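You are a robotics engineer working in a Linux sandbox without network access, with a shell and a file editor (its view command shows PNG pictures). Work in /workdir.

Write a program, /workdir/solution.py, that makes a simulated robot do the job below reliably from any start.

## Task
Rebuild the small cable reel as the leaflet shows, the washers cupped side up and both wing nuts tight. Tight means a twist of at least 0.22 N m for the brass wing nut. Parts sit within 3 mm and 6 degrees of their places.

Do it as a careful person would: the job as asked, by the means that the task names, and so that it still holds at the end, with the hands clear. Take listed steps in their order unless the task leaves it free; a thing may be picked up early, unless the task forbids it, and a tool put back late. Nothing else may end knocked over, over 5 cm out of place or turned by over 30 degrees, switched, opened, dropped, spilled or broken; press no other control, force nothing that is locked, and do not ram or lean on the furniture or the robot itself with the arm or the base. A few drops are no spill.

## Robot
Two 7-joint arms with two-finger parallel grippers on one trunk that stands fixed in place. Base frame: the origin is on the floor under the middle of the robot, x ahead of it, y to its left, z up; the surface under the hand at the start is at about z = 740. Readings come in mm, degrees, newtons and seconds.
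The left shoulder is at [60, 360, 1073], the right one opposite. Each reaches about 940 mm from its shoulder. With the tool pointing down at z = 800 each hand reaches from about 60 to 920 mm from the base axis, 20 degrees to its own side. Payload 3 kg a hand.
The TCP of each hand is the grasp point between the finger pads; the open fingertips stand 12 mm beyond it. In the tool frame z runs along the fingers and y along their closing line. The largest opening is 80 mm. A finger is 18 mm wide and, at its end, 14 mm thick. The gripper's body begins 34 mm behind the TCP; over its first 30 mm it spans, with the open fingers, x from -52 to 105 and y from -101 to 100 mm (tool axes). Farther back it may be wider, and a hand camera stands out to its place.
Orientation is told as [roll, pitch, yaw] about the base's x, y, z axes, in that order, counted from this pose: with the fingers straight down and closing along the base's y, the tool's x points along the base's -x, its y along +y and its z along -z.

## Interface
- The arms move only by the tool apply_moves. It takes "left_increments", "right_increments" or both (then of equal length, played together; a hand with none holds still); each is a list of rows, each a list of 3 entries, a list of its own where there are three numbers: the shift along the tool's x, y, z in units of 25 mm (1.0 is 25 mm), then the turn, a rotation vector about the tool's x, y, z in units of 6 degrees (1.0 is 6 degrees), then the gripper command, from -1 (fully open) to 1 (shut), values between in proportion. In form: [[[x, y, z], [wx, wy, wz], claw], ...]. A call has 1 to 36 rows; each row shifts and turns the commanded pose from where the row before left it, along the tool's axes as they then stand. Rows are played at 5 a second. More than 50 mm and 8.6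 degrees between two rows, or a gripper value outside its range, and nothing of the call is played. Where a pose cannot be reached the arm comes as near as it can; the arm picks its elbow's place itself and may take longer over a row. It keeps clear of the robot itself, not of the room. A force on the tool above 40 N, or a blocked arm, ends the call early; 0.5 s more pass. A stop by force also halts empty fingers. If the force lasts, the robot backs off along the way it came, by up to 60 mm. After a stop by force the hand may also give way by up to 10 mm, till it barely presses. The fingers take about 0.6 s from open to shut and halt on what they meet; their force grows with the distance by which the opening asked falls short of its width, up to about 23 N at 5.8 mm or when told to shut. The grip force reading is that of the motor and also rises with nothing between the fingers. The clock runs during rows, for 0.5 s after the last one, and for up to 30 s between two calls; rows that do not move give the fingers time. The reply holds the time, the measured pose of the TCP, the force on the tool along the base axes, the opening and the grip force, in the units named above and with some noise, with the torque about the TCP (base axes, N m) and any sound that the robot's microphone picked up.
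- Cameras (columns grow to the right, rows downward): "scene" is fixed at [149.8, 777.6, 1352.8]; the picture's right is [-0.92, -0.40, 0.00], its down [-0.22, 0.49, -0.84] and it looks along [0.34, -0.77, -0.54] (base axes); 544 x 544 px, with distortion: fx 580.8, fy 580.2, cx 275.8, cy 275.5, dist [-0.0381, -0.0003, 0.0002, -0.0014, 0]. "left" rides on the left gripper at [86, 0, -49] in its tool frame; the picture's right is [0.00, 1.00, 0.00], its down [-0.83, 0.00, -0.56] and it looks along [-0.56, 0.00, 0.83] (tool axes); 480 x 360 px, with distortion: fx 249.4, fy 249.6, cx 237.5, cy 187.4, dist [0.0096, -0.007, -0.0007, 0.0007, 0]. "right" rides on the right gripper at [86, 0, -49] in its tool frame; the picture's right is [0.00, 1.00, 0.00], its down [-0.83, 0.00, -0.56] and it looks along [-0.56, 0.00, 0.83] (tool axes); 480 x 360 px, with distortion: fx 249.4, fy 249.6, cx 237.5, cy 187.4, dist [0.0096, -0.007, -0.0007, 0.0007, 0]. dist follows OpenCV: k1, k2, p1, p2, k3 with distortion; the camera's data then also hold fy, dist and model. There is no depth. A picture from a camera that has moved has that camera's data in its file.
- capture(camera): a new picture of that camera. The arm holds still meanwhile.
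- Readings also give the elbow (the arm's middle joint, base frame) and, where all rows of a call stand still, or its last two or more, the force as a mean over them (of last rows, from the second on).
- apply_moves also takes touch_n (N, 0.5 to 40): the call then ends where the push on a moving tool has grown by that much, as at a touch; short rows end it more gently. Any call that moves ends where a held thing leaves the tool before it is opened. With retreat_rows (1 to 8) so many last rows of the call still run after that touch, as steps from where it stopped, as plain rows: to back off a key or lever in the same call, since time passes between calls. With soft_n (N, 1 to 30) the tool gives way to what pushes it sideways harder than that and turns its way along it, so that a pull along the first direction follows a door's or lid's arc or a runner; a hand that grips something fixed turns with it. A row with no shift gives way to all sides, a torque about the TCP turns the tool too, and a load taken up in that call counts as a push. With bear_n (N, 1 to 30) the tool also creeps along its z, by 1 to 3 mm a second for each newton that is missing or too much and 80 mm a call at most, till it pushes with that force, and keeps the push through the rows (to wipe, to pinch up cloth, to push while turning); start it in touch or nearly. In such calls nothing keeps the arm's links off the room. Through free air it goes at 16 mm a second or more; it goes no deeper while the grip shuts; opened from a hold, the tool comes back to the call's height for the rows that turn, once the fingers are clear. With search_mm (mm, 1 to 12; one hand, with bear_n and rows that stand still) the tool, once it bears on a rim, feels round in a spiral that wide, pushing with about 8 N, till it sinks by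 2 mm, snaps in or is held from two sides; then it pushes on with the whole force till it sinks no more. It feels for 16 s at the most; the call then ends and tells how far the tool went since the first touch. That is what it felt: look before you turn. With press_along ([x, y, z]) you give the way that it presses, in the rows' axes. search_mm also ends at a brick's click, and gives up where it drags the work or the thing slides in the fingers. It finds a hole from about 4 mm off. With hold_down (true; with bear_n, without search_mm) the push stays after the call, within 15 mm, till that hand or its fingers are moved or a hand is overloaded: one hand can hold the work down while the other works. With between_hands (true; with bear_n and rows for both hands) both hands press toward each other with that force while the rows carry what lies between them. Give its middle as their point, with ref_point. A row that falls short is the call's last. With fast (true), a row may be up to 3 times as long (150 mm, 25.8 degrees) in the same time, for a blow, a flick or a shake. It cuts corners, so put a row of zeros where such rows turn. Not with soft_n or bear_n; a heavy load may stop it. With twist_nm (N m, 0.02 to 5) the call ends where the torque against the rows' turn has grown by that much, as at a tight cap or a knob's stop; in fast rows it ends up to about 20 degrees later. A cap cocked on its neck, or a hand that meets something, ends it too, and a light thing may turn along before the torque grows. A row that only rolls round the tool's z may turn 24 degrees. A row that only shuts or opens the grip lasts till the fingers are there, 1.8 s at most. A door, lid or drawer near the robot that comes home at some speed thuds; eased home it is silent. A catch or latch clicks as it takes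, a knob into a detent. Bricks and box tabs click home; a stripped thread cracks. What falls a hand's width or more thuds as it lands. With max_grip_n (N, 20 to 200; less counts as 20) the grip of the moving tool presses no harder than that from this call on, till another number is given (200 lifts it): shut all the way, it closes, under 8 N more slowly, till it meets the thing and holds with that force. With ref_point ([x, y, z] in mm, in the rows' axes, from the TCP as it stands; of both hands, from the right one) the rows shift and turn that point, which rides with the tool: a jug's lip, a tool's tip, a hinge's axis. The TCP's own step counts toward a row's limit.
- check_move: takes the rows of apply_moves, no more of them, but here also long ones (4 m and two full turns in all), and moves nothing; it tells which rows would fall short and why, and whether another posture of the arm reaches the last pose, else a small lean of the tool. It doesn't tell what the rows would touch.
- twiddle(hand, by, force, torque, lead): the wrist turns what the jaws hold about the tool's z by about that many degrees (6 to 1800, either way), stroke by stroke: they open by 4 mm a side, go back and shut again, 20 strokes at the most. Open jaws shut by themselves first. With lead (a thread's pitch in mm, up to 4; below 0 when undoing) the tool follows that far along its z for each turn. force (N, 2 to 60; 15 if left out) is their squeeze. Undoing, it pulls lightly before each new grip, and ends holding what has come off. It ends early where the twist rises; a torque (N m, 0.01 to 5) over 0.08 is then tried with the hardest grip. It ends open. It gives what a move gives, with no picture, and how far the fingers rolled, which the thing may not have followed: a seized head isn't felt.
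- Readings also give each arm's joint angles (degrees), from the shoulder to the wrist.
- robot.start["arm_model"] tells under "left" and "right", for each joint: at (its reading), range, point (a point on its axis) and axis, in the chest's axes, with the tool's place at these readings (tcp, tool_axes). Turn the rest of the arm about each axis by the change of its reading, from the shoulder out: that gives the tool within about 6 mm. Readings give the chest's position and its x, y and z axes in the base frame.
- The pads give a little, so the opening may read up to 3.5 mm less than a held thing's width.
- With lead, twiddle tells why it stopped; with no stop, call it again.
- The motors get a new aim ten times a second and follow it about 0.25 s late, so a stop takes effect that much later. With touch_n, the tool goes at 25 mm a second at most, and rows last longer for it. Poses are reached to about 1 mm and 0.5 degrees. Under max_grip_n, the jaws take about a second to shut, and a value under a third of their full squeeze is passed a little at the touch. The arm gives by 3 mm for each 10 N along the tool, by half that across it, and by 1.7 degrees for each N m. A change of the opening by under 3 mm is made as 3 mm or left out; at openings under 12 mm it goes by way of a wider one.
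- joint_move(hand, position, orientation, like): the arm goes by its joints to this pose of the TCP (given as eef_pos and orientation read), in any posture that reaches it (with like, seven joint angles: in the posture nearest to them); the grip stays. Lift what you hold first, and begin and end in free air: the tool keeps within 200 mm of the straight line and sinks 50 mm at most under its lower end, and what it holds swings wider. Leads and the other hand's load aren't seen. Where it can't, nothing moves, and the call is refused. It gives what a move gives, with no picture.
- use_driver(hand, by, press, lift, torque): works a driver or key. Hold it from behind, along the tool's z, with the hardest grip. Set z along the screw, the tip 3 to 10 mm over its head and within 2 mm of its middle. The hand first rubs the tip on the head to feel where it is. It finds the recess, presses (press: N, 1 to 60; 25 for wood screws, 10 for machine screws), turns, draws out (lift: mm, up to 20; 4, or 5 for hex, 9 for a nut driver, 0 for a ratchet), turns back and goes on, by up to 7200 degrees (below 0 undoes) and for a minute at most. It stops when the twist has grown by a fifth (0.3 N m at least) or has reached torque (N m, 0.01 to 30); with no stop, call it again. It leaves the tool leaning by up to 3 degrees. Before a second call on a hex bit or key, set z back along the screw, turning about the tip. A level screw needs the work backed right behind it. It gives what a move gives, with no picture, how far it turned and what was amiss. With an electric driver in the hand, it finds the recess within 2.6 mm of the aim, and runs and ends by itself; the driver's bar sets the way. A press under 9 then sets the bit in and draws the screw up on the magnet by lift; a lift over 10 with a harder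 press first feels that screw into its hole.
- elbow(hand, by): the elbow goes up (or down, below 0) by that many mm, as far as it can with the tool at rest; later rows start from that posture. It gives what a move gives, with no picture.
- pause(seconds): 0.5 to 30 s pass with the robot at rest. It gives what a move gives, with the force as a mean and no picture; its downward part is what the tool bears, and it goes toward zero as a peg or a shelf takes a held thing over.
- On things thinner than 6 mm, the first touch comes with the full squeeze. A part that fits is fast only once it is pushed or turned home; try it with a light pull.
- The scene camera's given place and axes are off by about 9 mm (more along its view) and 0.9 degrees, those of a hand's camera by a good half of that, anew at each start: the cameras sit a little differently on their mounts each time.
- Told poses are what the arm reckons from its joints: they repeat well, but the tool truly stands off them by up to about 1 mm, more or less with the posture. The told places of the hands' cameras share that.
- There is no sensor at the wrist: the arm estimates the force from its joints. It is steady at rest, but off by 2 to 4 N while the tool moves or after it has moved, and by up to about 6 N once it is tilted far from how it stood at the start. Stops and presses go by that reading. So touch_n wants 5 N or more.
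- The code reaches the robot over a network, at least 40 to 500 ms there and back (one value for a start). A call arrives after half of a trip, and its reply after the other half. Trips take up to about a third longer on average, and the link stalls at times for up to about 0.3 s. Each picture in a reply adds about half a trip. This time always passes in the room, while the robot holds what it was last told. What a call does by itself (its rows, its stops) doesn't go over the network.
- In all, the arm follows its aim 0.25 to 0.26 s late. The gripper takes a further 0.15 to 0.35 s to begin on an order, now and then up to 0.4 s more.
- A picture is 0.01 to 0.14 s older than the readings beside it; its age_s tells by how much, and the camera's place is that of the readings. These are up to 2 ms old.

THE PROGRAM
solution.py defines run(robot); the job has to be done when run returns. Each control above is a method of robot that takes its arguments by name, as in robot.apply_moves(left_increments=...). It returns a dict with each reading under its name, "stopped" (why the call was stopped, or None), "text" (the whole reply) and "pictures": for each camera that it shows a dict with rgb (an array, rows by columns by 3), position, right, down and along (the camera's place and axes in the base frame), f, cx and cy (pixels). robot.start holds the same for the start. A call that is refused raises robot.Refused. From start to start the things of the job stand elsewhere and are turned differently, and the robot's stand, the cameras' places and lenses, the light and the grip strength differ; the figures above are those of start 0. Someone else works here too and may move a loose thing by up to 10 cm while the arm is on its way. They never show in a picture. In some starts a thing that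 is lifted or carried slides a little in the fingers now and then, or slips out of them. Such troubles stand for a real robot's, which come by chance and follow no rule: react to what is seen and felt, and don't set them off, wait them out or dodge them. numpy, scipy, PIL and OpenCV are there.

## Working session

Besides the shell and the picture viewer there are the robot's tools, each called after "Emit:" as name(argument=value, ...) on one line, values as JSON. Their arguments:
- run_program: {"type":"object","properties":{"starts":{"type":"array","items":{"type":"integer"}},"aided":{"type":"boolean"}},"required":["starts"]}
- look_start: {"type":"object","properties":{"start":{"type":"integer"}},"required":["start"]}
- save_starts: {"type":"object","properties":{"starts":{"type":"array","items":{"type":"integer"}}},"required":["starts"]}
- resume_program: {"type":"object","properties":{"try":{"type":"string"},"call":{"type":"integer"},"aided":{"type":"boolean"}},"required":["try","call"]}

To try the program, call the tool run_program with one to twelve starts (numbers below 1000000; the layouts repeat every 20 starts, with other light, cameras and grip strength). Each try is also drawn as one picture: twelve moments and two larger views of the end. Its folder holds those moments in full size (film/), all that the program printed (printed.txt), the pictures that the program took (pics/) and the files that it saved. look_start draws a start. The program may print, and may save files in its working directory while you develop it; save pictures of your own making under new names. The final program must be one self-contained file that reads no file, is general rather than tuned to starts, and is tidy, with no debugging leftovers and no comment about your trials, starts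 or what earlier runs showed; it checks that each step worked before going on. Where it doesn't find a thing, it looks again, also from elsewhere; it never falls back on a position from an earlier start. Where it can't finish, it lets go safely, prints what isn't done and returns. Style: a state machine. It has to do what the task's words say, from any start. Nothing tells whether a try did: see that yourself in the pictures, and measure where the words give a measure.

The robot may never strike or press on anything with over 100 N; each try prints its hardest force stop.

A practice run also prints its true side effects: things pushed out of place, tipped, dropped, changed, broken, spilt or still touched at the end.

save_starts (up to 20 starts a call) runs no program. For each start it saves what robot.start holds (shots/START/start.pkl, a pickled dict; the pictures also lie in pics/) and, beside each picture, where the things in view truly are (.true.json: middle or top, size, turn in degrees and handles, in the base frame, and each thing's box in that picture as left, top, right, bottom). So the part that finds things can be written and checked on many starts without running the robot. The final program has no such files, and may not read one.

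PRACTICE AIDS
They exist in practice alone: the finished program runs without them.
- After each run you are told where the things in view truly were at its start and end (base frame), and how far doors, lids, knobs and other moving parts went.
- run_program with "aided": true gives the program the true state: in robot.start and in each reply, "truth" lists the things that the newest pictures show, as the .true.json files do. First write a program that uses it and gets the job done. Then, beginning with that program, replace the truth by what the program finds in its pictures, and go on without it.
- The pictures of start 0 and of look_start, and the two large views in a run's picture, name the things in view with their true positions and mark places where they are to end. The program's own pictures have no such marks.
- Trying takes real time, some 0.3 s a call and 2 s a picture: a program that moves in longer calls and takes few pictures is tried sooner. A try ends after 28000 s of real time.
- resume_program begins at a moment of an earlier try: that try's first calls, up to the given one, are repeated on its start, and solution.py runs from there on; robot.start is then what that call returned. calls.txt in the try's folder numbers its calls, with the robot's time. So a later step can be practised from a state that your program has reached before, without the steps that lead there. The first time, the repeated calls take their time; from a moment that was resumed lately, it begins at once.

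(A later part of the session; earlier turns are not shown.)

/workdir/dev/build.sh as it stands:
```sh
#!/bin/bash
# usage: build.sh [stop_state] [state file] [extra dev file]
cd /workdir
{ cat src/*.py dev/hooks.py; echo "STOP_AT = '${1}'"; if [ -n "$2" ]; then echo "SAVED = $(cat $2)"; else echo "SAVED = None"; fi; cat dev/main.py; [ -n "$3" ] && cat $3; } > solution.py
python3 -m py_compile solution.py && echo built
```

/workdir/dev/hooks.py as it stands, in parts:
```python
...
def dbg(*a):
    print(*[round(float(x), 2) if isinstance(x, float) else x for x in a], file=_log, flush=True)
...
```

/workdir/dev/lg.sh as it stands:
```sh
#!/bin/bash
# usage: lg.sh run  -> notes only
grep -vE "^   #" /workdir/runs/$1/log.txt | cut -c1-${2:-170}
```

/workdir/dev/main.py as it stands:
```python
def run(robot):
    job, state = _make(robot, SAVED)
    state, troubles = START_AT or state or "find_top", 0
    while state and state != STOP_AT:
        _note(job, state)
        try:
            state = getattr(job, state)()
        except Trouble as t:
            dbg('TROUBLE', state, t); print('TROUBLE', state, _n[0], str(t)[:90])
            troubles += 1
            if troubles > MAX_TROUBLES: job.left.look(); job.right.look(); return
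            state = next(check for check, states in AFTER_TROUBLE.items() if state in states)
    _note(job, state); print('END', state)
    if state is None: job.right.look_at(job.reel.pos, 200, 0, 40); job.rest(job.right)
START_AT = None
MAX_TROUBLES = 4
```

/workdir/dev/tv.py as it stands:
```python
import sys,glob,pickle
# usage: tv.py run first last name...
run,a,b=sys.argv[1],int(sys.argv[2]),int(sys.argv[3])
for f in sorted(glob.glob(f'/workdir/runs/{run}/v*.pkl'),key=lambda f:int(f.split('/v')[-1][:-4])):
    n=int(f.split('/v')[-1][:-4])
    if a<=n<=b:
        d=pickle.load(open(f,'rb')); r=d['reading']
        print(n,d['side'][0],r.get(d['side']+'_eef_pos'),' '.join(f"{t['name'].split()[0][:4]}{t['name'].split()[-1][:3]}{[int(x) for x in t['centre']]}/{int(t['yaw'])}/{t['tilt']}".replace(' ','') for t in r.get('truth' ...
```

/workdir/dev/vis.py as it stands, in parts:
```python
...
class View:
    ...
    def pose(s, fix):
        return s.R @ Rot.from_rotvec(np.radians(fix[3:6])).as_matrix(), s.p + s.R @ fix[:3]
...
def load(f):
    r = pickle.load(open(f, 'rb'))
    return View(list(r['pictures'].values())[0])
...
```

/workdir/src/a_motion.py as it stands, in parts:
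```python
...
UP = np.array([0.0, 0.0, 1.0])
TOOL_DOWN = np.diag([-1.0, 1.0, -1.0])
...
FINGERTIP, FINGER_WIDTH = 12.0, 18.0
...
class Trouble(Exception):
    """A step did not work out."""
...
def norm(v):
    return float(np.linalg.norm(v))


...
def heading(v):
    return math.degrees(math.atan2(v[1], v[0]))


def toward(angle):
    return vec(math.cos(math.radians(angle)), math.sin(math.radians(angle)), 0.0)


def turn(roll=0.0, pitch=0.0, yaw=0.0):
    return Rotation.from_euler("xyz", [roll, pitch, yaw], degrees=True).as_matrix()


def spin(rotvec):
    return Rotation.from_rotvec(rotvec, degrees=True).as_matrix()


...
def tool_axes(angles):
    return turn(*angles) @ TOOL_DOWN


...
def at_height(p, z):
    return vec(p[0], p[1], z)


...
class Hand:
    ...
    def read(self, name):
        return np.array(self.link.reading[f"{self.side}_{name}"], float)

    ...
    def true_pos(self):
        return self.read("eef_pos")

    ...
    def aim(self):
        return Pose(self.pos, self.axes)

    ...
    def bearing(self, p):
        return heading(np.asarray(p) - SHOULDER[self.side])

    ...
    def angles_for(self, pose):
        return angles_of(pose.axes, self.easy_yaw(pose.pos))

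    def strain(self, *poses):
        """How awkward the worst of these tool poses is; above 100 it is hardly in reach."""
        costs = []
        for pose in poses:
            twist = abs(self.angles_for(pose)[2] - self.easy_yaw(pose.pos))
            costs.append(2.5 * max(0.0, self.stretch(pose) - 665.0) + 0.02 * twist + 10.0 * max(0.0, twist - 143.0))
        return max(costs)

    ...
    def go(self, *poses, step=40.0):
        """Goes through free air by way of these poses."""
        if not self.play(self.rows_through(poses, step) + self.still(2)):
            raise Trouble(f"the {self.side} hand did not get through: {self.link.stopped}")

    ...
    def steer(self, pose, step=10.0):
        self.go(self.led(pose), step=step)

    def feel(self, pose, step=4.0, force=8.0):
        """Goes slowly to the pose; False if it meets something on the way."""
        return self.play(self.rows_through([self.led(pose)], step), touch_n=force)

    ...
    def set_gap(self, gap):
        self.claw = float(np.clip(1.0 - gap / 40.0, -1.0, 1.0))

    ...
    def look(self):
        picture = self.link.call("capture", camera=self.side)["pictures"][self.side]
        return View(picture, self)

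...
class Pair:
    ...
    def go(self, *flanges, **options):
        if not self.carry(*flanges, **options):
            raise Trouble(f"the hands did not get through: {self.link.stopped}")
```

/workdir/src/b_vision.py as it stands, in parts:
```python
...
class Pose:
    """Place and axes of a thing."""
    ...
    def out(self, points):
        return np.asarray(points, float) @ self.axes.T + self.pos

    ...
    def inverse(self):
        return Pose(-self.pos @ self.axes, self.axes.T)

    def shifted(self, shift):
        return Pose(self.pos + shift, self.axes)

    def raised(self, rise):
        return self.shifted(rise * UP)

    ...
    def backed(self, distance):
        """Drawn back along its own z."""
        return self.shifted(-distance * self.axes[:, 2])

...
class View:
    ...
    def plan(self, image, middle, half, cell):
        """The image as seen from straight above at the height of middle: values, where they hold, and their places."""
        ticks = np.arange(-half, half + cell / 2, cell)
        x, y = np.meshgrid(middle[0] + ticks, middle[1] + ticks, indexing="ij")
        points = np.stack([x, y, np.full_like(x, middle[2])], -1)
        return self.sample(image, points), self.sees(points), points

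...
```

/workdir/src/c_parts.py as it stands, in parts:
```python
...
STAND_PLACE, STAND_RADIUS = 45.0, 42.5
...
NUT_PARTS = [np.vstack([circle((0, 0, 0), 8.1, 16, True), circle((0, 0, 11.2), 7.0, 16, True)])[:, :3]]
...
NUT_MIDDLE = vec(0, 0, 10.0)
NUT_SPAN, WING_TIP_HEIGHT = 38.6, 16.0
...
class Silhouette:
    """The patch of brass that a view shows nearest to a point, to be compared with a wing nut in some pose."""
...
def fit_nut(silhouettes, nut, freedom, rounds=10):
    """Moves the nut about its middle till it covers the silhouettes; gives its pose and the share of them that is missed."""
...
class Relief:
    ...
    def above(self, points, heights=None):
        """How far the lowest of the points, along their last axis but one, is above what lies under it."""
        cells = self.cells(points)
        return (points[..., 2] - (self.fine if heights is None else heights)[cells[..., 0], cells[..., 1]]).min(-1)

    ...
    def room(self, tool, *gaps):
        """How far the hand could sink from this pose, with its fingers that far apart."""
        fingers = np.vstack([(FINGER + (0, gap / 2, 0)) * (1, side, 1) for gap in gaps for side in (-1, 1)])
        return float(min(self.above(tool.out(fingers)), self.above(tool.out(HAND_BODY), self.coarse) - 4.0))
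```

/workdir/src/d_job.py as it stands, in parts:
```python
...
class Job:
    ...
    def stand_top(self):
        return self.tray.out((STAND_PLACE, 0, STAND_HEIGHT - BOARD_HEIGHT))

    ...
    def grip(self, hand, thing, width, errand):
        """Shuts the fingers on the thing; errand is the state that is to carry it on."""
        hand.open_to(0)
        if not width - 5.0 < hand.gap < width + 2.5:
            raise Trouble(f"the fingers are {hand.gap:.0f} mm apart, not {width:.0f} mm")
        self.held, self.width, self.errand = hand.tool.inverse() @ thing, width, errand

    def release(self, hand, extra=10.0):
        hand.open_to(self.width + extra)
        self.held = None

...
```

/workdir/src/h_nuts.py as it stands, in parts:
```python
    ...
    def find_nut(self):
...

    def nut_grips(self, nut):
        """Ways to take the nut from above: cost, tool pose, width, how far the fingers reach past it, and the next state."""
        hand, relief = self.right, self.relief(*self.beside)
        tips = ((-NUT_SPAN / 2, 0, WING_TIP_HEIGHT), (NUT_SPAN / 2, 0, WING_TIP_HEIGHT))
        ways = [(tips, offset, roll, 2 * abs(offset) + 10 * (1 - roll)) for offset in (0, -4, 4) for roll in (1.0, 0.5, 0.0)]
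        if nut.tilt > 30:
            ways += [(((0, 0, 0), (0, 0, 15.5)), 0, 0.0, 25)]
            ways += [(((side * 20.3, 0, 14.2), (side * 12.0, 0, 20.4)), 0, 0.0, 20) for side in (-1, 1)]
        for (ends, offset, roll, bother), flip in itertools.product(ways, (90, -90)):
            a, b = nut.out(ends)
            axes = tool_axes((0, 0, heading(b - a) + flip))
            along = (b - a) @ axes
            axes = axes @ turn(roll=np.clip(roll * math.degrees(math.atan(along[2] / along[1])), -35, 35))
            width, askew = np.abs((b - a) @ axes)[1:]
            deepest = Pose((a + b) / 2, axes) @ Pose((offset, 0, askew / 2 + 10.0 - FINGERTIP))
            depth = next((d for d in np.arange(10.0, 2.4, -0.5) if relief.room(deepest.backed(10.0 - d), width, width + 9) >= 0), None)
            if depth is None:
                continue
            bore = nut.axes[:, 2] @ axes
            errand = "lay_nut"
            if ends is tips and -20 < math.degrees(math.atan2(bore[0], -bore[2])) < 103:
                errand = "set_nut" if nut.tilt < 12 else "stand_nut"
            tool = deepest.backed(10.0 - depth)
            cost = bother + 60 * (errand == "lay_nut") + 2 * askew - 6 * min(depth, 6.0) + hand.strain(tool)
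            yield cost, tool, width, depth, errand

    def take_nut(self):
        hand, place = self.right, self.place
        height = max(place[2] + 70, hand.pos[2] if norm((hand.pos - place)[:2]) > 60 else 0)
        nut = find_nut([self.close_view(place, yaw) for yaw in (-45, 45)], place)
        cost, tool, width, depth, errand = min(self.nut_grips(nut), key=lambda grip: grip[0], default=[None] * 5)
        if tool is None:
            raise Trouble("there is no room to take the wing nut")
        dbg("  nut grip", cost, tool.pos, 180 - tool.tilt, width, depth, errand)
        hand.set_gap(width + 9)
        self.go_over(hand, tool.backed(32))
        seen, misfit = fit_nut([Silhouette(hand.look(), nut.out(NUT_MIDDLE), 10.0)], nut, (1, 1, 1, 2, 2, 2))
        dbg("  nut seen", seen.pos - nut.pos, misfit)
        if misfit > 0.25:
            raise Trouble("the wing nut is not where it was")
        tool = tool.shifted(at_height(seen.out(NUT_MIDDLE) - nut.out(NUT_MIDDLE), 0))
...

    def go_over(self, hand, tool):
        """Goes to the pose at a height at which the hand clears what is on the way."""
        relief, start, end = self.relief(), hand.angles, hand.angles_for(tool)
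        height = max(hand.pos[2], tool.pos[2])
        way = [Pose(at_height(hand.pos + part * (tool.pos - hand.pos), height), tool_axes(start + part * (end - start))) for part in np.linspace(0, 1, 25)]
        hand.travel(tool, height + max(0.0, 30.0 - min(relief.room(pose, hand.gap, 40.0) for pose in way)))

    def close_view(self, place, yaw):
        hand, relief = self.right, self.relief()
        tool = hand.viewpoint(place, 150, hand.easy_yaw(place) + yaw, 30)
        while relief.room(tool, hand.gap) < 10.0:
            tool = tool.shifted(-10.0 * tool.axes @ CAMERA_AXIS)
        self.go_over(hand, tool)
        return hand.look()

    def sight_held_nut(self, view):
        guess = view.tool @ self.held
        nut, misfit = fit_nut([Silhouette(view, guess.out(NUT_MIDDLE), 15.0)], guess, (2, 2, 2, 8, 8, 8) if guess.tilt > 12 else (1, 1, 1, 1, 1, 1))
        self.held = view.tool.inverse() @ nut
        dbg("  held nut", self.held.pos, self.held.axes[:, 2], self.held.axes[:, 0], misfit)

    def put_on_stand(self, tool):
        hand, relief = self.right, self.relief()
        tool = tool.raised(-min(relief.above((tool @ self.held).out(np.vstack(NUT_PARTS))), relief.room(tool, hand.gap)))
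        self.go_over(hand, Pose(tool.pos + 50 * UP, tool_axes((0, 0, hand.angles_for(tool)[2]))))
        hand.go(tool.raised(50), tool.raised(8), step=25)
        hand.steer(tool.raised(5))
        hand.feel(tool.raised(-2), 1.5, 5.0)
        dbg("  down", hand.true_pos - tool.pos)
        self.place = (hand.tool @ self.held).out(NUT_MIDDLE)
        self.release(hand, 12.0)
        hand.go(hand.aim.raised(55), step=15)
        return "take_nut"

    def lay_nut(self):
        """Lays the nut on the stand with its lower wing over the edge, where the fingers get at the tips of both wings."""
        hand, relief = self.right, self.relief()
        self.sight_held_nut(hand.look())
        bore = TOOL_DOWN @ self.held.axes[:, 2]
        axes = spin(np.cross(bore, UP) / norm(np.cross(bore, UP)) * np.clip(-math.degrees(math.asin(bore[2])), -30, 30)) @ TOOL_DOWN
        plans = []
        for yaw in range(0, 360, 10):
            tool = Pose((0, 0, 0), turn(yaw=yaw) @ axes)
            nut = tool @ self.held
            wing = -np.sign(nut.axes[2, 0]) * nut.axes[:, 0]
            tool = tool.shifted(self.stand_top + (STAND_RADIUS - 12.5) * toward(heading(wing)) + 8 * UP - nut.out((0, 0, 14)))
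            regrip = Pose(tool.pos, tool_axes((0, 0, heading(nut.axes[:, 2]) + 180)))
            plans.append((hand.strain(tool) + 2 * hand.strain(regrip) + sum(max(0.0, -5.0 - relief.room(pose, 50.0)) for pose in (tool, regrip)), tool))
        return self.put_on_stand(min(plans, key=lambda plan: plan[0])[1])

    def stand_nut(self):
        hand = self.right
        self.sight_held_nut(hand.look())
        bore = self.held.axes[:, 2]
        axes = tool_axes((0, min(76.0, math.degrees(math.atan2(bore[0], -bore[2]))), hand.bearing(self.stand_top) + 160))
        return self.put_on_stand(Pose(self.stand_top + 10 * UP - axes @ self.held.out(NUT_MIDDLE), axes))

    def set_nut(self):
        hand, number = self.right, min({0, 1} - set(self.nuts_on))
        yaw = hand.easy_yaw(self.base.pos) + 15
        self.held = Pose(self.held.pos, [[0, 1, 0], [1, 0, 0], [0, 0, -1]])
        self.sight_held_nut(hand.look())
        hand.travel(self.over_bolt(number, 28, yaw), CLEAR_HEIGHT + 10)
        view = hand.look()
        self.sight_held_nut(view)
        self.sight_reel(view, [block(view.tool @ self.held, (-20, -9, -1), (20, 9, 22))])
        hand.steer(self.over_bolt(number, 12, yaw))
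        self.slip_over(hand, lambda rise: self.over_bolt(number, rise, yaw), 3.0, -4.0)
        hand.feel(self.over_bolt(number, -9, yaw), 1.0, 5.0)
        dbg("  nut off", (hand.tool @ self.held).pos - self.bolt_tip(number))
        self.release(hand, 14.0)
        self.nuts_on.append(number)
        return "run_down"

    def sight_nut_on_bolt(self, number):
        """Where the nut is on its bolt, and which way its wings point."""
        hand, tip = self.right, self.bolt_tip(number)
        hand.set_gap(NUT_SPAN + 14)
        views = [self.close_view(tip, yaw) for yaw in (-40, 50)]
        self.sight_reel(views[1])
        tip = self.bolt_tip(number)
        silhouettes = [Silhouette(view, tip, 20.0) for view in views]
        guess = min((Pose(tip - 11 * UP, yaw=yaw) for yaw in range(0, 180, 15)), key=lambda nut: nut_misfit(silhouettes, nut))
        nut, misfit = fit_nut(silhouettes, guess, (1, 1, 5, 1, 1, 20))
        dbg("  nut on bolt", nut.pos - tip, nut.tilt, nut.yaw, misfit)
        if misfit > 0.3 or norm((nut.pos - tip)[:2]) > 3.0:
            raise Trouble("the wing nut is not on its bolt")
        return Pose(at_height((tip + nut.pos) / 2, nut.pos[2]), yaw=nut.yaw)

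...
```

```bash
cd /workdir && awk '/STATE stand_nut after call 275/,/STATE take_nut/' runs/026_start5/log.txt | sed 's/ j\[[^]]*\] e\[[^]]*\]//' | cut -c1-190; cat runs/026_start5/state275.txt | python3 -c "
import sys; d=eval(sys.stdin.read()); j=d['job']
for k in ('base','tray','held','place','stand','rack'): print(k, j[k])
"; python3 dev/tv.py 026_start5 270 300 nut stand
```

```text
STATE stand_nut after call 275
   #276 capture right
  held nut [-18.    -0.28   3.43] [ 1.    0.02 -0.01] [ 0.02 -1.   -0.05] 0.09005913
   #277 t455.5 apply r n23 p[480.7,-334.1,878.6] o[0.1,0.3,163.2] F[-1.1,0.0,1.1] T[0.08,-0.18,-0.02] g37.8/32.4 
   #278 t460.5 apply r n14 p[480.8,-334.5,836.7] o[0.2,76.0,163.5] F[-1.0,9.6,3.1] T[0.16,-0.04,-0.8] g37.8/32.5 
   #279 t461.8 apply r n3 p[480.6,-334.4,832.9] o[0.2,76.1,164.0] F[-2.0,10.0,3.5] T[0.16,-0.04,-0.76] g37.8/32.9 
   #280 t463.3 apply r n5 p[481.0,-334.0,826.3] o[0.0,76.1,163.3] F[-1.2,8.7,3.6] T[0.16,-0.06,-0.61] g37.8/33.0 {'touch_n': 5.0}
  down [ 0.11  0.31 -1.99]
   #281 t464.6 apply r n1 p[481.0,-333.9,826.3] o[0.0,76.1,163.3] F[-1.1,8.8,3.8] T[0.18,-0.06,-0.62] g50.6/0.1 
   #282 t466.4 apply r n6 p[480.8,-334.4,881.2] o[0.0,76.0,163.3] F[-0.3,10.1,2.1] T[0.06,-0.06,-0.94] g50.6/0.1 
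STATE take_nut after call 282
base ('POSE', [429.35122917810736, -26.198548015506315, 756.204519119515], [[0.9072658899105235, 0.42055749310274515, 0.0], [-0.42055749310274515, 0.9072658899105236, 0.0], [0.0, 0.0, 0.9999999999999999]])
tray ('POSE', [438.3771144078457, -324.04061421924985, 749.0], [[0.972251355681667, 0.23393867011497008, 0.0], [-0.23393867011497008, 0.972251355681667, 0.0], [0.0, 0.0, 0.9999999999999999]])
held ('POSE', [-16.257104559892866, -0.4764143738562723, 3.2439744129211476], [[0.009036562143661648, 0.004452217982965037, 0.9999492578624456], [-0.9997254320114444, 0.02166035538323119, 0.008938097907409183], [-0.02161946193026203, -0.9997554734832435, 0.0046467306939031935]])
place ('ARR', [503.966356929626, -355.3574496049759, 790.2327712335486])
stand ('POSE', [481.96747748445586, -334.9946033158451, 796.0299817059874], [[0.23467193843475445, -0.9720746274393106, 0.0], [0.9720746274393106, 0.23467193843475445, 0.0], [0.0, 0.0, 0.9999999999999998]])
rack ('POSE', [466.8159656045382, 282.04161913101166, 748.4242430020289], [[0.9936254204265061, 0.11273208896427159, 0.0], [-0.11273208896427159, 0.9936254204265061, 0.0], [0.0, 0.0, 0.9999999999999999]])
270 r [510.9, -371.2, 822.0] brasnut[478,-11,856]/111/125 brasnut[506,-356,791]/-52/90
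276 r [505.4, -363.3, 817.7] brasnut[478,-11,856]/111/125 brasnut[509,-359,816]/-52/90
284 r [489.1, -334.1, 892.6] brasnut[478,-11,856]/111/125 brasnut[459,-321,791]/48/122
286 r [482.0, -327.3, 892.9] brasnut[478,-11,856]/111/125 brasnut[459,-321,791]/48/122
291 r [450.8, -6.0, 1045.6] brasnut[478,-11,856]/111/125 brasnut[459,-321,791]/48/122
293 r [388.2, -319.9, 992.9] brasnut[478,-11,856]/111/125 brasnut[459,-321,791]/48/122
295 r [465.5, -321.6, 866.6] brasnut[478,-11,856]/111/125 brasnut[459,-321,791]/48/122
297 r [457.2, -315.1, 866.2] brasnut[478,-11,856]/111/125 brasnut[459,-321,791]/48/122
299 r [456.1, -318.8, 828.4] brasnut[478,-11,856]/111/125 brasnut[459,-321,791]/48/122
```

```bash
cd /workdir && for r in 026_start0 026_start5; do echo == $r; dev/lg.sh $r 130 | sed -n '/STATE find_nut/,$p' | grep -vE "stroke|board|twist|swing|reel seen|  off" | head -70; done
```

```text
== 026_start0
STATE find_nut after call 186
  nuts [array([ 319.64, -337.5 ,  771.25]), array([ 366.95, -336.99,  756.68])]
STATE take_nut after call 188
  nut found [ 367.55 -337.02  755.65] 86.53 138.12 -0.33 0.038569413
  nut grip 49.53 [ 383.64 -341.66  762.27] 0.0 10.08 10.0 lay_nut
  nut seen [ 1.01  0.17 -1.08] 0.02520101
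  down [-0.25 -0.62  0.63]
STATE lay_nut after call 199
   NEW 200 brass wing nut [ 368. -336.  781.] 136.0 90
  held nut [22.52  1.62  8.86] [-0.82  0.57 -0.02] [0.54 0.78 0.3 ] 0.047563475
  down [-0.46  0.26 -2.14]
STATE take_nut after call 206
   NEW 208 brass wing nut [ 503. -280.  791.] -46.0 90
  nut found [ 503.39 -279.28  790.28] 89.85 -44.52 -0.42 0.025591249
  nut grip -35.81 [ 499.78 -284.15  792.12] 24.61 38.6 10.0 stand_nut
  nut seen [-0.29  0.33 -0.24] 0.017899191
  down [0.99 0.04 0.58]
STATE stand_nut after call 217
  held nut [-17.25  -0.57   2.88] [ 1.   -0.01 -0.  ] [-0.01 -1.   -0.06] 0.07361781
  down [-0.09 -0.15 -2.49]
STATE take_nut after call 224
   NEW 226 brass wing nut [ 469. -260.  794.] 86.0 0
  nut found [ 469.31 -260.79  793.41] 1.07 85.55 -0.02 0.03590996
  nut grip -34.74 [ 469.33 -260.64  801.41] 1.07 38.6 10.0 set_nut
  nut seen [-0.15  0.   -0.73] 0.026675215
  down [0.2  0.35 0.09]
STATE set_nut after call 235
  held nut [-0.43 -0.61 19.56] [ 0.01 -0.01 -1.  ] [-0.    1.   -0.01] 0.033236712
  held nut [-1.55 -0.71 20.05] [ 0.01 -0.01 -1.  ] [-0.01  1.   -0.01] 0.044441707
      >> stopped in row 5 (right hand): the force on the tool changed by as much as was asked; the commanded pose now lies on the 
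      >> stopped in row 5 (right hand): the force on the tool changed by as much as was asked; the commanded pose now lies on the 
      >> stopped in row 6 (right hand): the force on the tool changed by as much as was asked; the commanded pose now lies on the 
  nut off [ 0.38  0.27 -8.65]
STATE run_down after call 249
  nut on bolt [ 0.19  0.88 -9.24] 2.55 14.36 0.31955284
TROUBLE run_down the wing nut is not on its bolt
STATE check_small_parts after call 253
  reel located (array([-0.58, -0.54,  0.29]), -0.054677474479944976)
  washer placed [ 0.25 -0.39  0.49] 0.27 0.94
  on [0, 1] [0]
STATE run_down after call 258
  nut on bolt [ 0.22  0.81 -9.19] 2.45 14.42 0.2925548
      >> stopped in row 17 (right hand): the torque grew by the amount asked; the commanded pose is now the measured one
  reel located (array([-1.14,  2.3 ,  0.2 ]), -3.762094960730167)
  nut on bolt [  0.91  -0.59 -16.3 ] 0.48 107.05 0.51787835
TROUBLE run_down the wing nut is not on its bolt
STATE check_small_parts after call 383
  reel located (array([-0.7 , -0.38,  0.1 ]), -0.0259180187297261)
  washer placed [ 0.13 -0.32  0.55] 0.39 0.9
  on [0, 1] [0]
STATE run_down after call 388
  nut on bolt [  1.    -0.57 -16.05] 0.38 107.04 0.542467
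TROUBLE run_down the wing nut is not on its bolt
STATE check_small_parts after call 392
  reel located (array([-0.57, -0.35,  0.47]), 0.06398442186284115)
  washer placed [ 0.14 -0.13  0.66] 0.31 0.9
  on [0, 1] [0]
STATE run_down after call 397
  nut on bolt [  0.98  -0.81 -16.25] 0.43 107.03 0.5249234
TROUBLE run_down the wing nut is not on its bolt
STATE check_small_parts after call 401
  reel located (array([-0.25, -0.65,  0.34]), -0.0026056323729619635)
  washer placed [ 0.09 -0.27  0.71] 0.38 0.92
  on [0, 1] [0]
STATE run_down after call 406
  nut on bolt [  0.88  -0.71 -16.41] 0.42 107.13 0.5279822
TROUBLE run_down the wing nut is not on its bolt
== 026_start5
STATE find_nut after call 202
  nuts [array([ 358.35, -326.99,  756.16]), array([ 375.46, -394.13,  756.72])]
STATE take_nut after call 204
  nut found [ 371.44 -394.05  756.33] 88.63 -129.61 0.33 0.04581623
  nut grip 49.96 [ 356.14 -401.1   762.54] 0.0 10.03 10.0 lay_nut
  nut seen [ 0.02 -0.31 -0.56] 0.02449784
  down [-0.09  0.46  0.66]
STATE lay_nut after call 215
   NEW 216 brass wing nut [ 371. -393.  781.] -128.0 89
  held nut [-32.    -2.01   9.03] [0.33 0.91 0.27] [ 0.86 -0.17 -0.49] 1.920541
  down [ 0.2  -0.02 -1.39]
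STATE take_nut after call 222
   NEW 224 brass wing nut [ 466. -326.  792.] -5.0 90
  nut found [ 466.35 -325.67  792.2 ] 92.44 -5.03 0.32 0.017188694
  nut grip 51.29 [ 481.07 -334.28  797.56] 0.0 9.95 10.0 lay_nut
  nut seen [ 0.79 -0.07 -1.45] 0.026986059
  down [-0.3   0.24  0.54]
STATE lay_nut after call 233
   NEW 234 brass wing nut [ 473. -335.  797.] 62.0 43
TROUBLE lay_nut the wing nut is not where it was
STATE check_small_parts after call 234
  reel located (array([-0.36, -0.71,  0.7 ]), -0.06646885576284944)
STATE lay_nut after call 238
TROUBLE lay_nut the wing nut is not where it was
STATE check_small_parts after call 239
      >> heard: thud
  reel located (array([-0.07,  0.23,  0.56]), -0.0024649108260348385)
  washer placed [-0.8  -0.11  1.47] 2.28 0.88
  washer placed [-0.94 -0.61  0.83] 1.24 0.88
  on [0, 1] []
STATE find_nut after call 244
  nuts [array([ 358.06, -326.87,  756.42])]
STATE take_nut after call 246
  nut found [ 358.33 -326.33  755.53] 87.62 -179.8 -0.33 0.02778713
  nut grip 48.94 [ 373.45 -318.98  761.91] 0.0 10.06 10.0 lay_nut
  nut seen [ 0.55  0.82 -1.26] 0.035169408
  down [ 0.03 -0.24  1.19]
STATE lay_nut after call 257
   NEW 258 brass wing nut [ 357. -327.  782.] 180.0 90
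  held nut [23.48  1.59  9.01] [-0.79  0.61 -0.02] [0.58 0.76 0.29] 0.048081815
  down [ 0.38  0.5  -1.76]
STATE take_nut after call 264
   NEW 266 brass wing nut [ 506. -356.  791.] -52.0 90
  nut found [ 506.85 -356.25  790.97] 90.49 -51.25 -0.42 0.01965234
  nut grip -35.88 [ 502.69 -360.65  792.73] 25.15 38.6 10.0 stand_nut
  nut seen [ 0.18  0.83 -0.61] 0.018977182
  down [-0.04 -0.32  1.27]
STATE stand_nut after call 275
  held nut [-18.    -0.28   3.43] [ 1.    0.02 -0.01] [ 0.02 -1.   -0.05] 0.09005913
  down [ 0.11  0.31 -1.99]
STATE take_nut after call 282
   NEW 284 brass wing nut [ 459. -321.  791.] 48.0 122
TROUBLE take_nut the wing nut is not where it was
STATE check_small_parts after call 286
  reel located (array([0.25, 0.22, 0.63]), -0.006948291622734359)
  washer placed [-0.78 -0.04  1.45] 2.2 0.85
  washer placed [-1.01 -0.61  1.27] 1.15 0.92
  on [0, 1] []
STATE find_nut after call 291
  nuts [array([ 458.4 , -321.82,  791.76])]
STATE take_nut after call 293
  nut found [ 459.8  -321.58  790.05] 121.47 -131.97 -0.0 0.0153455995
  nut grip 46.74 [ 455.98 -318.17  796.42] 0.23 38.6 2.5 lay_nut
  nut seen [ 0.03 -0.09  0.06] 0.1644637
  down [ 0.21  0.05 -0.12]
STATE lay_nut after call 304
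  held nut [13.96 -0.37 -1.55] [-0.85  0.03  0.53] [ 0.03  1.   -0.01] 0.3146029
      >> stopped in row 5 (right hand): the force on the tool changed by as much as was asked; the commanded pose now lies on the 
  down [ 0.3  -0.07  0.21]
STATE take_nut after call 311
```

```bash
cd /workdir && python3 - <<'E'
import json
for s in range(20):
    th=json.load(open(f'shots/{s}/pics/000_scene.true.json'))['things']
    print(s, ' '.join(f"{t['name'].split()[-1][:4]}{[int(x) for x in t['centre']]}/{int(t['yaw'])}/{t['tilt']}".replace(' ','') for t in th if 'nut' in t['name'] or 'washer' in t['name']))
E
```

```text
0 wash[320,-178,761]/-90/0 wash[320,-230,761]/-90/0 nut[370,-338,757]/139/90 nut[320,-340,762]/0/0
1 wash[432,-174,761]/-82/0 wash[439,-225,761]/-82/0 nut[463,-297,757]/-34/90 nut[525,-340,757]/143/90
2 wash[382,-115,761]/-88/0 wash[385,-167,761]/-88/0 nut[387,-223,762]/2/0 nut[442,-306,757]/-26/90
3 wash[522,-180,761]/-90/0 wash[522,-232,761]/-90/0 nut[522,-288,762]/0/0 nut[651,-377,748]/158/87
4 wash[499,-189,761]/-88/0 wash[501,-241,761]/-88/0 nut[496,-373,757]/47/90 nut[559,-339,757]/29/90
5 wash[348,-218,761]/-104/0 wash[336,-269,761]/-104/0 nut[369,-395,757]/-129/90 nut[360,-326,757]/-180/90
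6 wash[370,-228,761]/-90/0 wash[370,-280,761]/-90/0 nut[370,-336,762]/0/0 nut[390,-391,757]/128/90
7 wash[355,-181,761]/-91/0 wash[354,-233,761]/-91/0 nut[365,-324,757]/-45/90 nut[418,-353,757]/-20/90
8 wash[356,-120,761]/-90/0 wash[357,-172,761]/-90/0 nut[409,-249,757]/86/90 nut[368,-311,757]/67/90
9 wash[300,-212,761]/-79/0 wash[309,-263,761]/-79/0 nut[331,-352,757]/-70/90 nut[394,-373,757]/-55/90
10 wash[620,-178,761]/-90/0 wash[620,-230,761]/-90/0 nut[711,-376,748]/-149/86 nut[654,-353,757]/107/90
11 wash[392,-110,761]/-91/0 wash[391,-162,761]/-91/0 nut[468,-285,757]/73/90 nut[397,-250,757]/-20/90
12 wash[404,-179,761]/-88/0 wash[406,-231,761]/-88/0 nut[461,-317,757]/-77/90 nut[425,-365,757]/-104/90
13 wash[414,-167,761]/-85/0 wash[419,-219,761]/-85/0 nut[423,-275,762]/5/0 nut[428,-329,762]/5/0
14 wash[513,-178,761]/-90/0 wash[513,-230,761]/-90/0 nut[560,-293,757]/-76/90 nut[513,-340,762]/0/0
15 wash[361,-201,761]/-97/0 wash[354,-253,761]/-97/0 nut[370,-405,748]/80/91 nut[418,-393,757]/8/90
16 wash[351,-271,761]/-89/0 wash[352,-323,761]/-89/0 nut[349,-445,757]/157/90 nut[415,-442,757]/168/90
17 wash[369,-112,761]/-87/0 wash[372,-164,761]/-87/0 nut[483,-308,748]/80/94 nut[420,-263,757]/67/90
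18 wash[325,-274,761]/-94/0 wash[321,-326,761]/-94/0 nut[439,-481,748]/-166/87 nut[339,-437,757]/30/90
19 wash[514,-230,761]/-110/0 wash[497,-279,761]/-110/0 nut[467,-403,757]/-49/90 nut[507,-424,757]/99/90
```

```bash
cd /workdir && python3 - <<'E'
import re
p='src/h_nuts.py'; s=open(p).read()
a=s.index('    def nut_grips(self, nut):'); b=s.index('    def go_over(self, hand, tool):')
s=s[:a]+'''    def nut_grips(self, nut):
        """Ways to take the nut from above: cost, tool pose, width, opening, how far the fingers reach past it, and the next state."""
        hand, relief = self.right, self.relief(*self.beside)
        tips = ((-NUT_SPAN / 2, 0, WING_TIP_HEIGHT), (NUT_SPAN / 2, 0, WING_TIP_HEIGHT))
        ways = [(tips, 9.0, offset, roll, 2 * abs(offset) + 10 * (1 - roll)) for offset in (0, -4, 4) for roll in (1.0, 0.5, 0.0)]
        if 70 < nut.tilt < 105:
            ways += [(((0, 0, 0), (0, 0, 16.5)), spare, 0, 0.0, 36 - spare) for spare in (16.0, 11.0)]
        if nut.tilt > 30:
            ways += [(((side * 20.3, 0, 14.2), (side * 12.0, 0, 20.4)), 9.0, 0, 0.0, 45) for side in (-1, 1)]
        for (ends, spare, offset, roll, bother), flip in itertools.product(ways, (90, -90)):
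            a, b = nut.out(ends)
            axes = tool_axes((0, 0, heading(b - a) + flip))
            along = (b - a) @ axes
            axes = axes @ turn(roll=np.clip(roll * math.degrees(math.atan(along[2] / along[1])), -35, 35))
            width, askew = np.abs((b - a) @ axes)[1:]
            deepest = Pose((a + b) / 2, axes) @ Pose((offset, 0, askew / 2 + 10.0 - FINGERTIP))
            depth = next((d for d in np.arange(10.0, 2.4, -0.5) if relief.room(deepest.backed(10.0 - d), width, width + spare) >= 0), None)
            if depth is None:
                continue
            bore = nut.axes[:, 2] @ axes
            errand = "lay_nut"
            if ends is tips and -20 < math.degrees(math.atan2(bore[0], -bore[2])) < 103:
                errand = "set_nut" if nut.tilt < 12 else "stand_nut"
            tool = deepest.backed(10.0 - depth)
            cost = bother + 60 * (errand == "lay_nut") + 2 * askew - 6 * min(depth, 6.0) + hand.strain(tool)
            yield cost, tool, width, width + spare, depth, errand

    def take_nut(self):
        hand = self.right
        nut = find_nut([self.close_view(self.place, yaw) for yaw in (-45, 45)], self.place)
        grips = list(self.nut_grips(nut))
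        if not grips:
            raise Trouble("there is no room to take the wing nut")
        cost, tool, width, opening, depth, errand = min(grips, key=lambda grip: grip[0])
        dbg("  nut grip", cost, tool.pos, 180 - tool.tilt, width, depth, errand)
        hand.set_gap(opening)
        self.go_over(hand, tool.backed(32))
        seen, misfit = fit_nut([Silhouette(hand.look(), nut.out(NUT_MIDDLE), 10.0)], nut, (1, 1, 1, 2, 2, 2))
        dbg("  nut seen", seen.pos - nut.pos, misfit)
        if misfit > 0.3:
            raise Trouble("the wing nut is not where it was")
        tool = tool.shifted(at_height(seen.out(NUT_MIDDLE) - nut.out(NUT_MIDDLE), 0))
        hand.steer(tool.backed(depth + 16))
        hand.feel(tool.backed(-1.0 if depth < 5 else 0.7), 2.0, 5.0)
        dbg("  down", hand.true_pos - tool.pos)
        if hand.true_pos[2] > tool.pos[2] + max(2.0, depth - 2.0):
            raise Trouble("the fingers met something over the wing nut")
        self.grip(hand, seen, width, errand)
        dbg("  gap", hand.gap)
        hand.go(hand.aim.backed(10), hand.aim.backed(10).raised(15), step=10)
        return errand

'''+s[b:]
a=s.index('    def sight_held_nut(self, view):'); b=s.index('    def set_nut(self):')
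s=s[:a]+'''    def sight_held_nut(self, view):
        """Corrects the nut's place in the hand, if enough of it shows."""
        guess = view.tool @ self.held
        if view.hand.gap < 3.0:
            raise Trouble("the wing nut has left the fingers")
        if self.width > NUT_SPAN - 5.0:
            nut, misfit = fit_nut([Silhouette(view, guess.out(NUT_MIDDLE), 20.0)], guess, (2, 2, 2, 8, 8, 8) if guess.tilt > 12 else (1, 1, 1, 1, 1, 1))
            held = view.tool.inverse() @ nut
            dbg("  held nut", held.pos, held.axes[:, 2], held.axes[:, 0], misfit)
            if misfit < 0.35:
                self.held = held

    def put_on_stand(self, plans):
        """Puts the nut down by the best of the plans, each a cost and a tool pose."""
        hand, relief = self.right, self.relief()
        plans = [(cost, tool.raised(self.stand_top[2] - (tool @ self.held).out(np.vstack(NUT_PARTS[:1]))[:, 2].min())) for cost, tool in plans]
        cost, tool = min(((cost + hand.strain(tool) - 8.0 * min(0.0, relief.room(tool, hand.gap, hand.gap + 14)), tool) for cost, tool in plans), key=lambda plan: plan[0])
        dbg("  put", cost, tool.pos, relief.room(tool, hand.gap, hand.gap + 14))
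        tool = tool.raised(-min(0.0, relief.above((tool @ self.held).out(np.vstack(NUT_PARTS))), relief.room(tool, hand.gap)))
        self.go_over(hand, Pose(tool.pos + 50 * UP, tool_axes((0, 0, hand.angles_for(tool)[2]))))
        hand.go(tool.raised(50), tool.raised(10), step=25)
        hand.steer(tool.raised(7))
        hand.feel(tool.raised(-2), 1.5, 5.0)
        dbg("  down", hand.true_pos - tool.pos)
        self.place = (hand.tool @ self.held).out(NUT_MIDDLE)
        self.release(hand, 14.0)
        hand.go(hand.aim.raised(55), step=15)
        return "take_nut"

    def lay_nut(self):
        """Lays the nut on the stand with its lower wing over the edge, where the fingers get at the tips of both wings."""
        hand, relief = self.right, self.relief()
        self.sight_held_nut(hand.look())
        bore = TOOL_DOWN @ self.held.axes[:, 2]
        axes = spin(np.cross(bore, UP) / norm(np.cross(bore, UP)) * np.clip(-math.degrees(math.asin(bore[2])), -30, 30)) @ TOOL_DOWN
        plans = []
        for yaw in range(0, 360, 10):
            tool = Pose((0, 0, 0), turn(yaw=yaw) @ axes)
            nut = tool @ self.held
            wing = -np.sign(nut.axes[2, 0]) * nut.axes[:, 0]
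            tool = tool.shifted(self.stand_top + (STAND_RADIUS - 12.5) * toward(heading(wing)) + 8 * UP - nut.out((0, 0, 14)))
            regrip = Pose((tool @ self.held).out((0, 0, WING_TIP_HEIGHT)), tool_axes((0, 0, heading(nut.axes[:, 2]) + 180)))
            plans.append((2 * hand.strain(regrip) + max(0.0, -5.0 - relief.room(regrip, 50.0)), tool))
        return self.put_on_stand(plans)

    def stand_nut(self):
        """Tips the hand over and stands the nut on the near part of the stand."""
        hand = self.right
        self.sight_held_nut(hand.look())
        bore, plans = self.held.axes[:, 2], []
        for yaw in range(-60, 61, 10):
            axes = tool_axes((0, min(76.0, math.degrees(math.atan2(bore[0], -bore[2]))), hand.bearing(self.stand_top) + 160 + yaw))
            spot = self.stand_top - 20.0 * at_height(axes[:, 2], 0)
            plans.append((0.1 * abs(yaw), Pose(spot - axes @ self.held.pos, axes)))
        return self.put_on_stand(plans)

'''+s[b:]
s=s.replace('if misfit > 0.3 or norm((nut.pos - tip)[:2]) > 3.0:','if misfit > 0.9 or norm((nut.pos - tip)[:2]) > 3.0:')
open(p,'w').write(s)
E
dev/build.sh
```

```text
built
```

Emit:
run_program(starts=[0,5,10,13], aided=true)

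```text
start 0: the program ran to its end; ended at 1296 s after 570 calls; force stops 1, the hardest at 40 N; side effects: none; picture: runs/027_start0/film.png
truly, at the start (base frame, mm): bolted reel flange middle [456.0, 15.0, 803.0], turned 45.0 degrees; reel stave middle [390.0, 363.0, 801.0], turned 5.0 degrees; reel stave middle [395.0, 295.0, 801.0], turned 5.0 degrees; reel stave middle [401.0, 227.0, 801.0], turned 5.0 degrees; reel stave middle [509.0, 373.0, 801.0], turned 5.0 degrees; reel stave middle [515.0, 305.0, 801.0], turned 5.0 degrees; reel stave middle [521.0, 238.0, 801.0], turned 5.0 degrees; loose reel flange middle [477.0, -260.0, 790.0], turned -90.0 degrees; cupped washer middle [320.0, -178.0, 761.0], turned -90.0 degrees; cupped washer middle [320.0, -230.0, 761.0], turned -90.0 degrees; brass wing nut middle [370.0, -338.0, 757.0], turned 139.0 degrees; brass wing nut middle [320.0, -340.0, 762.0], turned 0.0 degrees; flange board middle [432.0, -260.0, 762.0], turned -90.0 degrees; stave board middle [455.0, 300.0, 750.0], turned -85.0 degrees; leaflet middle [741.0, 78.0, 873.0], turned -93.0 degrees
truly, at the end (base frame, mm): bolted reel flange middle [455.0, 17.0, 803.0], turned 37.0 degrees; reel stave middle [462.0, -41.0, 797.0], turned -83.0 degrees; reel stave middle [402.0, 40.0, 797.0], turned -23.0 degrees; reel stave middle [501.0, 52.0, 797.0], turned -143.0 degrees; reel stave middle [508.0, -5.0, 797.0], turned 157.0 degrees; reel stave middle [409.0, -18.0, 797.0], turned 37.0 degrees; reel stave middle [448.0, 75.0, 797.0], turned -83.0 degrees; loose reel flange middle [455.0, 18.0, 843.0], turned -143.0 degrees; cupped washer middle [429.0, -4.0, 851.0], turned -167.0 degrees; cupped washer middle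 [482.0, 38.0, 851.0], turned -117.0 degrees; brass wing nut middle [482.0, 37.0, 861.0], turned 87.0 degrees; brass wing nut middle [428.0, -4.0, 861.0], turned -16.0 degrees; stave board middle [455.0, 300.0, 750.0], turned -85.0 degrees; flange board middle [432.0, -260.0, 762.0], turned -90.0 degrees
TROUBLE find_stave 128 a stave is missing
TROUBLE find_stave 135 a stave is missing
END None

start 5: the program ran to its end; ended at 1148 s after 612 calls; force stops 0; side effects: none; picture: runs/027_start5/film.png
truly, at the start (base frame, mm): bolted reel flange middle [429.0, -28.0, 803.0], turned -24.0 degrees; reel stave middle [415.0, 357.0, 801.0], turned -7.0 degrees; reel stave middle [407.0, 289.0, 801.0], turned -7.0 degrees; reel stave middle [399.0, 221.0, 801.0], turned -7.0 degrees; reel stave middle [534.0, 343.0, 801.0], turned -7.0 degrees; reel stave middle [526.0, 275.0, 801.0], turned -7.0 degrees; reel stave middle [519.0, 208.0, 801.0], turned -7.0 degrees; loose reel flange middle [481.0, -335.0, 790.0], turned -104.0 degrees; cupped washer middle [348.0, -218.0, 761.0], turned -104.0 degrees; cupped washer middle [336.0, -269.0, 761.0], turned -104.0 degrees; brass wing nut middle [369.0, -395.0, 757.0], turned -129.0 degrees; brass wing nut middle [360.0, -326.0, 757.0], turned -180.0 degrees; leaflet middle [745.0, -95.0, 873.0], turned -93.0 degrees; stave board middle [467.0, 282.0, 750.0], turned -97.0 degrees; flange board middle [438.0, -324.0, 762.0], turned -104.0 degrees
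truly, at the end (base frame, mm): bolted reel flange middle [431.0, -27.0, 803.0], turned -33.0 degrees; reel stave middle [380.0, -54.0, 797.0], turned 27.0 degrees; reel stave middle [435.0, 31.0, 797.0], turned -93.0 degrees; reel stave middle [480.0, -59.0, 797.0], turned 147.0 degrees; reel stave middle [428.0, -85.0, 797.0], turned -93.0 degrees; reel stave middle [383.0, 4.0, 797.0], turned -33.0 degrees; reel stave middle [483.0, 0.0, 797.0], turned -153.0 degrees; loose reel flange middle [431.0, -27.0, 843.0], turned -33.0 degrees; cupped washer middle [403.0, -9.0, 851.0], turned -117.0 degrees; cupped washer middle [460.0, -45.0, 851.0], turned -117.0 degrees; brass wing nut middle [403.0, -9.0, 861.0], turned 120.0 degrees; brass wing nut middle [460.0, -46.0, 861.0], turned 143.0 degrees; flange board middle [438.0, -325.0, 762.0], turned -104.0 degrees; stave board middle [467.0, 282.0, 750.0], turned -97.0 degrees; leaflet middle [745.0, -95.0, 873.0], turned -93.0 degrees
END None

start 10: the program ran to its end; ended at 262 s after 166 calls; force stops 0; side effects: rl stave0 is still touched; picture: runs/027_start10/film.png
truly, at the start (base frame, mm): bolted reel flange middle [745.0, 25.0, 803.0], turned -67.0 degrees; reel stave middle [660.0, 376.0, 801.0], turned 14.0 degrees; reel stave middle [676.0, 310.0, 801.0], turned 14.0 degrees; reel stave middle [692.0, 244.0, 801.0], turned 14.0 degrees; reel stave middle [776.0, 404.0, 801.0], turned 14.0 degrees; reel stave middle [792.0, 338.0, 801.0], turned 14.0 degrees; reel stave middle [808.0, 272.0, 801.0], turned 14.0 degrees; loose reel flange middle [777.0, -260.0, 790.0], turned -90.0 degrees; cupped washer middle [620.0, -178.0, 761.0], turned -90.0 degrees; cupped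 washer middle [620.0, -230.0, 761.0], turned -90.0 degrees; brass wing nut middle [711.0, -376.0, 748.0], turned -149.0 degrees; brass wing nut middle [654.0, -353.0, 757.0], turned 107.0 degrees; flange board middle [732.0, -260.0, 762.0], turned -90.0 degrees; stave board middle [734.0, 324.0, 750.0], turned -76.0 degrees
truly, at the end (base frame, mm): bolted reel flange middle [745.0, 23.0, 803.0], turned -67.0 degrees; reel stave middle [600.0, 95.0, 965.0], turned -27.0 degrees; reel stave middle [780.0, 69.0, 797.0], turned -127.0 degrees; reel stave middle [771.0, -36.0, 797.0], turned -67.0 degrees; reel stave middle [776.0, 404.0, 801.0], turned 14.0 degrees; reel stave middle [759.0, 329.0, 762.0], turned -166.0 degrees; reel stave middle [803.0, 16.0, 797.0], turned -7.0 degrees; loose reel flange middle [777.0, -260.0, 790.0], turned -90.0 degrees; cupped washer middle [620.0, -178.0, 761.0], turned -90.0 degrees; cupped washer middle [620.0, -230.0, 761.0], turned -90.0 degrees; brass wing nut middle [711.0, -376.0, 748.0], turned -149.0 degrees; brass wing nut middle [654.0, -353.0, 757.0], turned 107.0 degrees; stave board middle [734.0, 324.0, 750.0], turned -76.0 degrees; flange board middle [732.0, -260.0, 762.0], turned -90.0 degrees; leaflet middle [1043.0, 67.0, 873.0], turned -84.0 degrees
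TROUBLE set_stave 77 the left hand did not get through: stopped in row 7 (left hand): the held thing left the t
TROUBLE set_stave 134 the part does not slip into its place
TROUBLE check_staves 144 the reel is not to be seen
TROUBLE check_staves 154 the reel is not to be seen
TROUBLE check_staves 164 the reel is not to be seen

start 13: the program ran to its end; ended at 272 s after 158 calls; force stops 0; side effects: none; picture: runs/027_start13/film.png
truly, at the start (base frame, mm): bolted reel flange middle [541.0, 10.0, 803.0], turned -174.0 degrees; reel stave middle [504.0, 387.0, 801.0], turned -3.0 degrees; reel stave middle [501.0, 319.0, 801.0], turned -3.0 degrees; reel stave middle [498.0, 251.0, 801.0], turned -3.0 degrees; reel stave middle [624.0, 382.0, 801.0], turned -3.0 degrees; reel stave middle [621.0, 314.0, 801.0], turned -3.0 degrees; reel stave middle [618.0, 246.0, 801.0], turned -3.0 degrees; loose reel flange middle [578.0, -236.0, 790.0], turned -85.0 degrees; cupped washer middle [414.0, -167.0, 761.0], turned -85.0 degrees; cupped washer middle [419.0, -219.0, 761.0], turned -85.0 degrees; brass wing nut middle [423.0, -275.0, 762.0], turned 5.0 degrees; brass wing nut middle [428.0, -329.0, 762.0], turned 5.0 degrees; stave board middle [561.0, 317.0, 750.0], turned -93.0 degrees; flange board middle [533.0, -240.0, 762.0], turned -85.0 degrees; leaflet middle [820.0, -41.0, 873.0], turned -86.0 degrees
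truly, at the end (base frame, mm): bolted reel flange middle [541.0, 11.0, 803.0], turned -175.0 degrees; reel stave middle [518.0, -41.0, 797.0], turned -115.0 degrees; reel stave middle [508.0, 59.0, 797.0], turned -54.0 degrees; reel stave middle [600.0, 17.0, 797.0], turned -175.0 degrees; reel stave middle [574.0, -36.0, 797.0], turned -55.0 degrees; reel stave middle [483.0, 6.0, 797.0], turned 5.0 degrees; reel stave middle [566.0, 64.0, 797.0], turned -115.0 degrees; loose reel flange middle [578.0, -236.0, 790.0], turned -85.0 degrees; cupped washer middle [414.0, -167.0, 761.0], turned -85.0 degrees; cupped washer middle [419.0, -219.0, 761.0], turned -85.0 degrees; brass wing nut middle [423.0, -275.0, 762.0], turned 5.0 degrees; brass wing nut middle [428.0, -329.0, 762.0], turned 5.0 degrees; stave board middle [561.0, 317.0, 750.0], turned -93.0 degrees; flange board middle [533.0, -240.0, 762.0], turned -85.0 degrees
TROUBLE find_stave 128 a stave is missing
TROUBLE find_stave 135 a stave is missing
TROUBLE find_stave 142 a stave is missing
TROUBLE find_stave 149 a stave is missing
TROUBLE find_stave 156 a stave is missing
```

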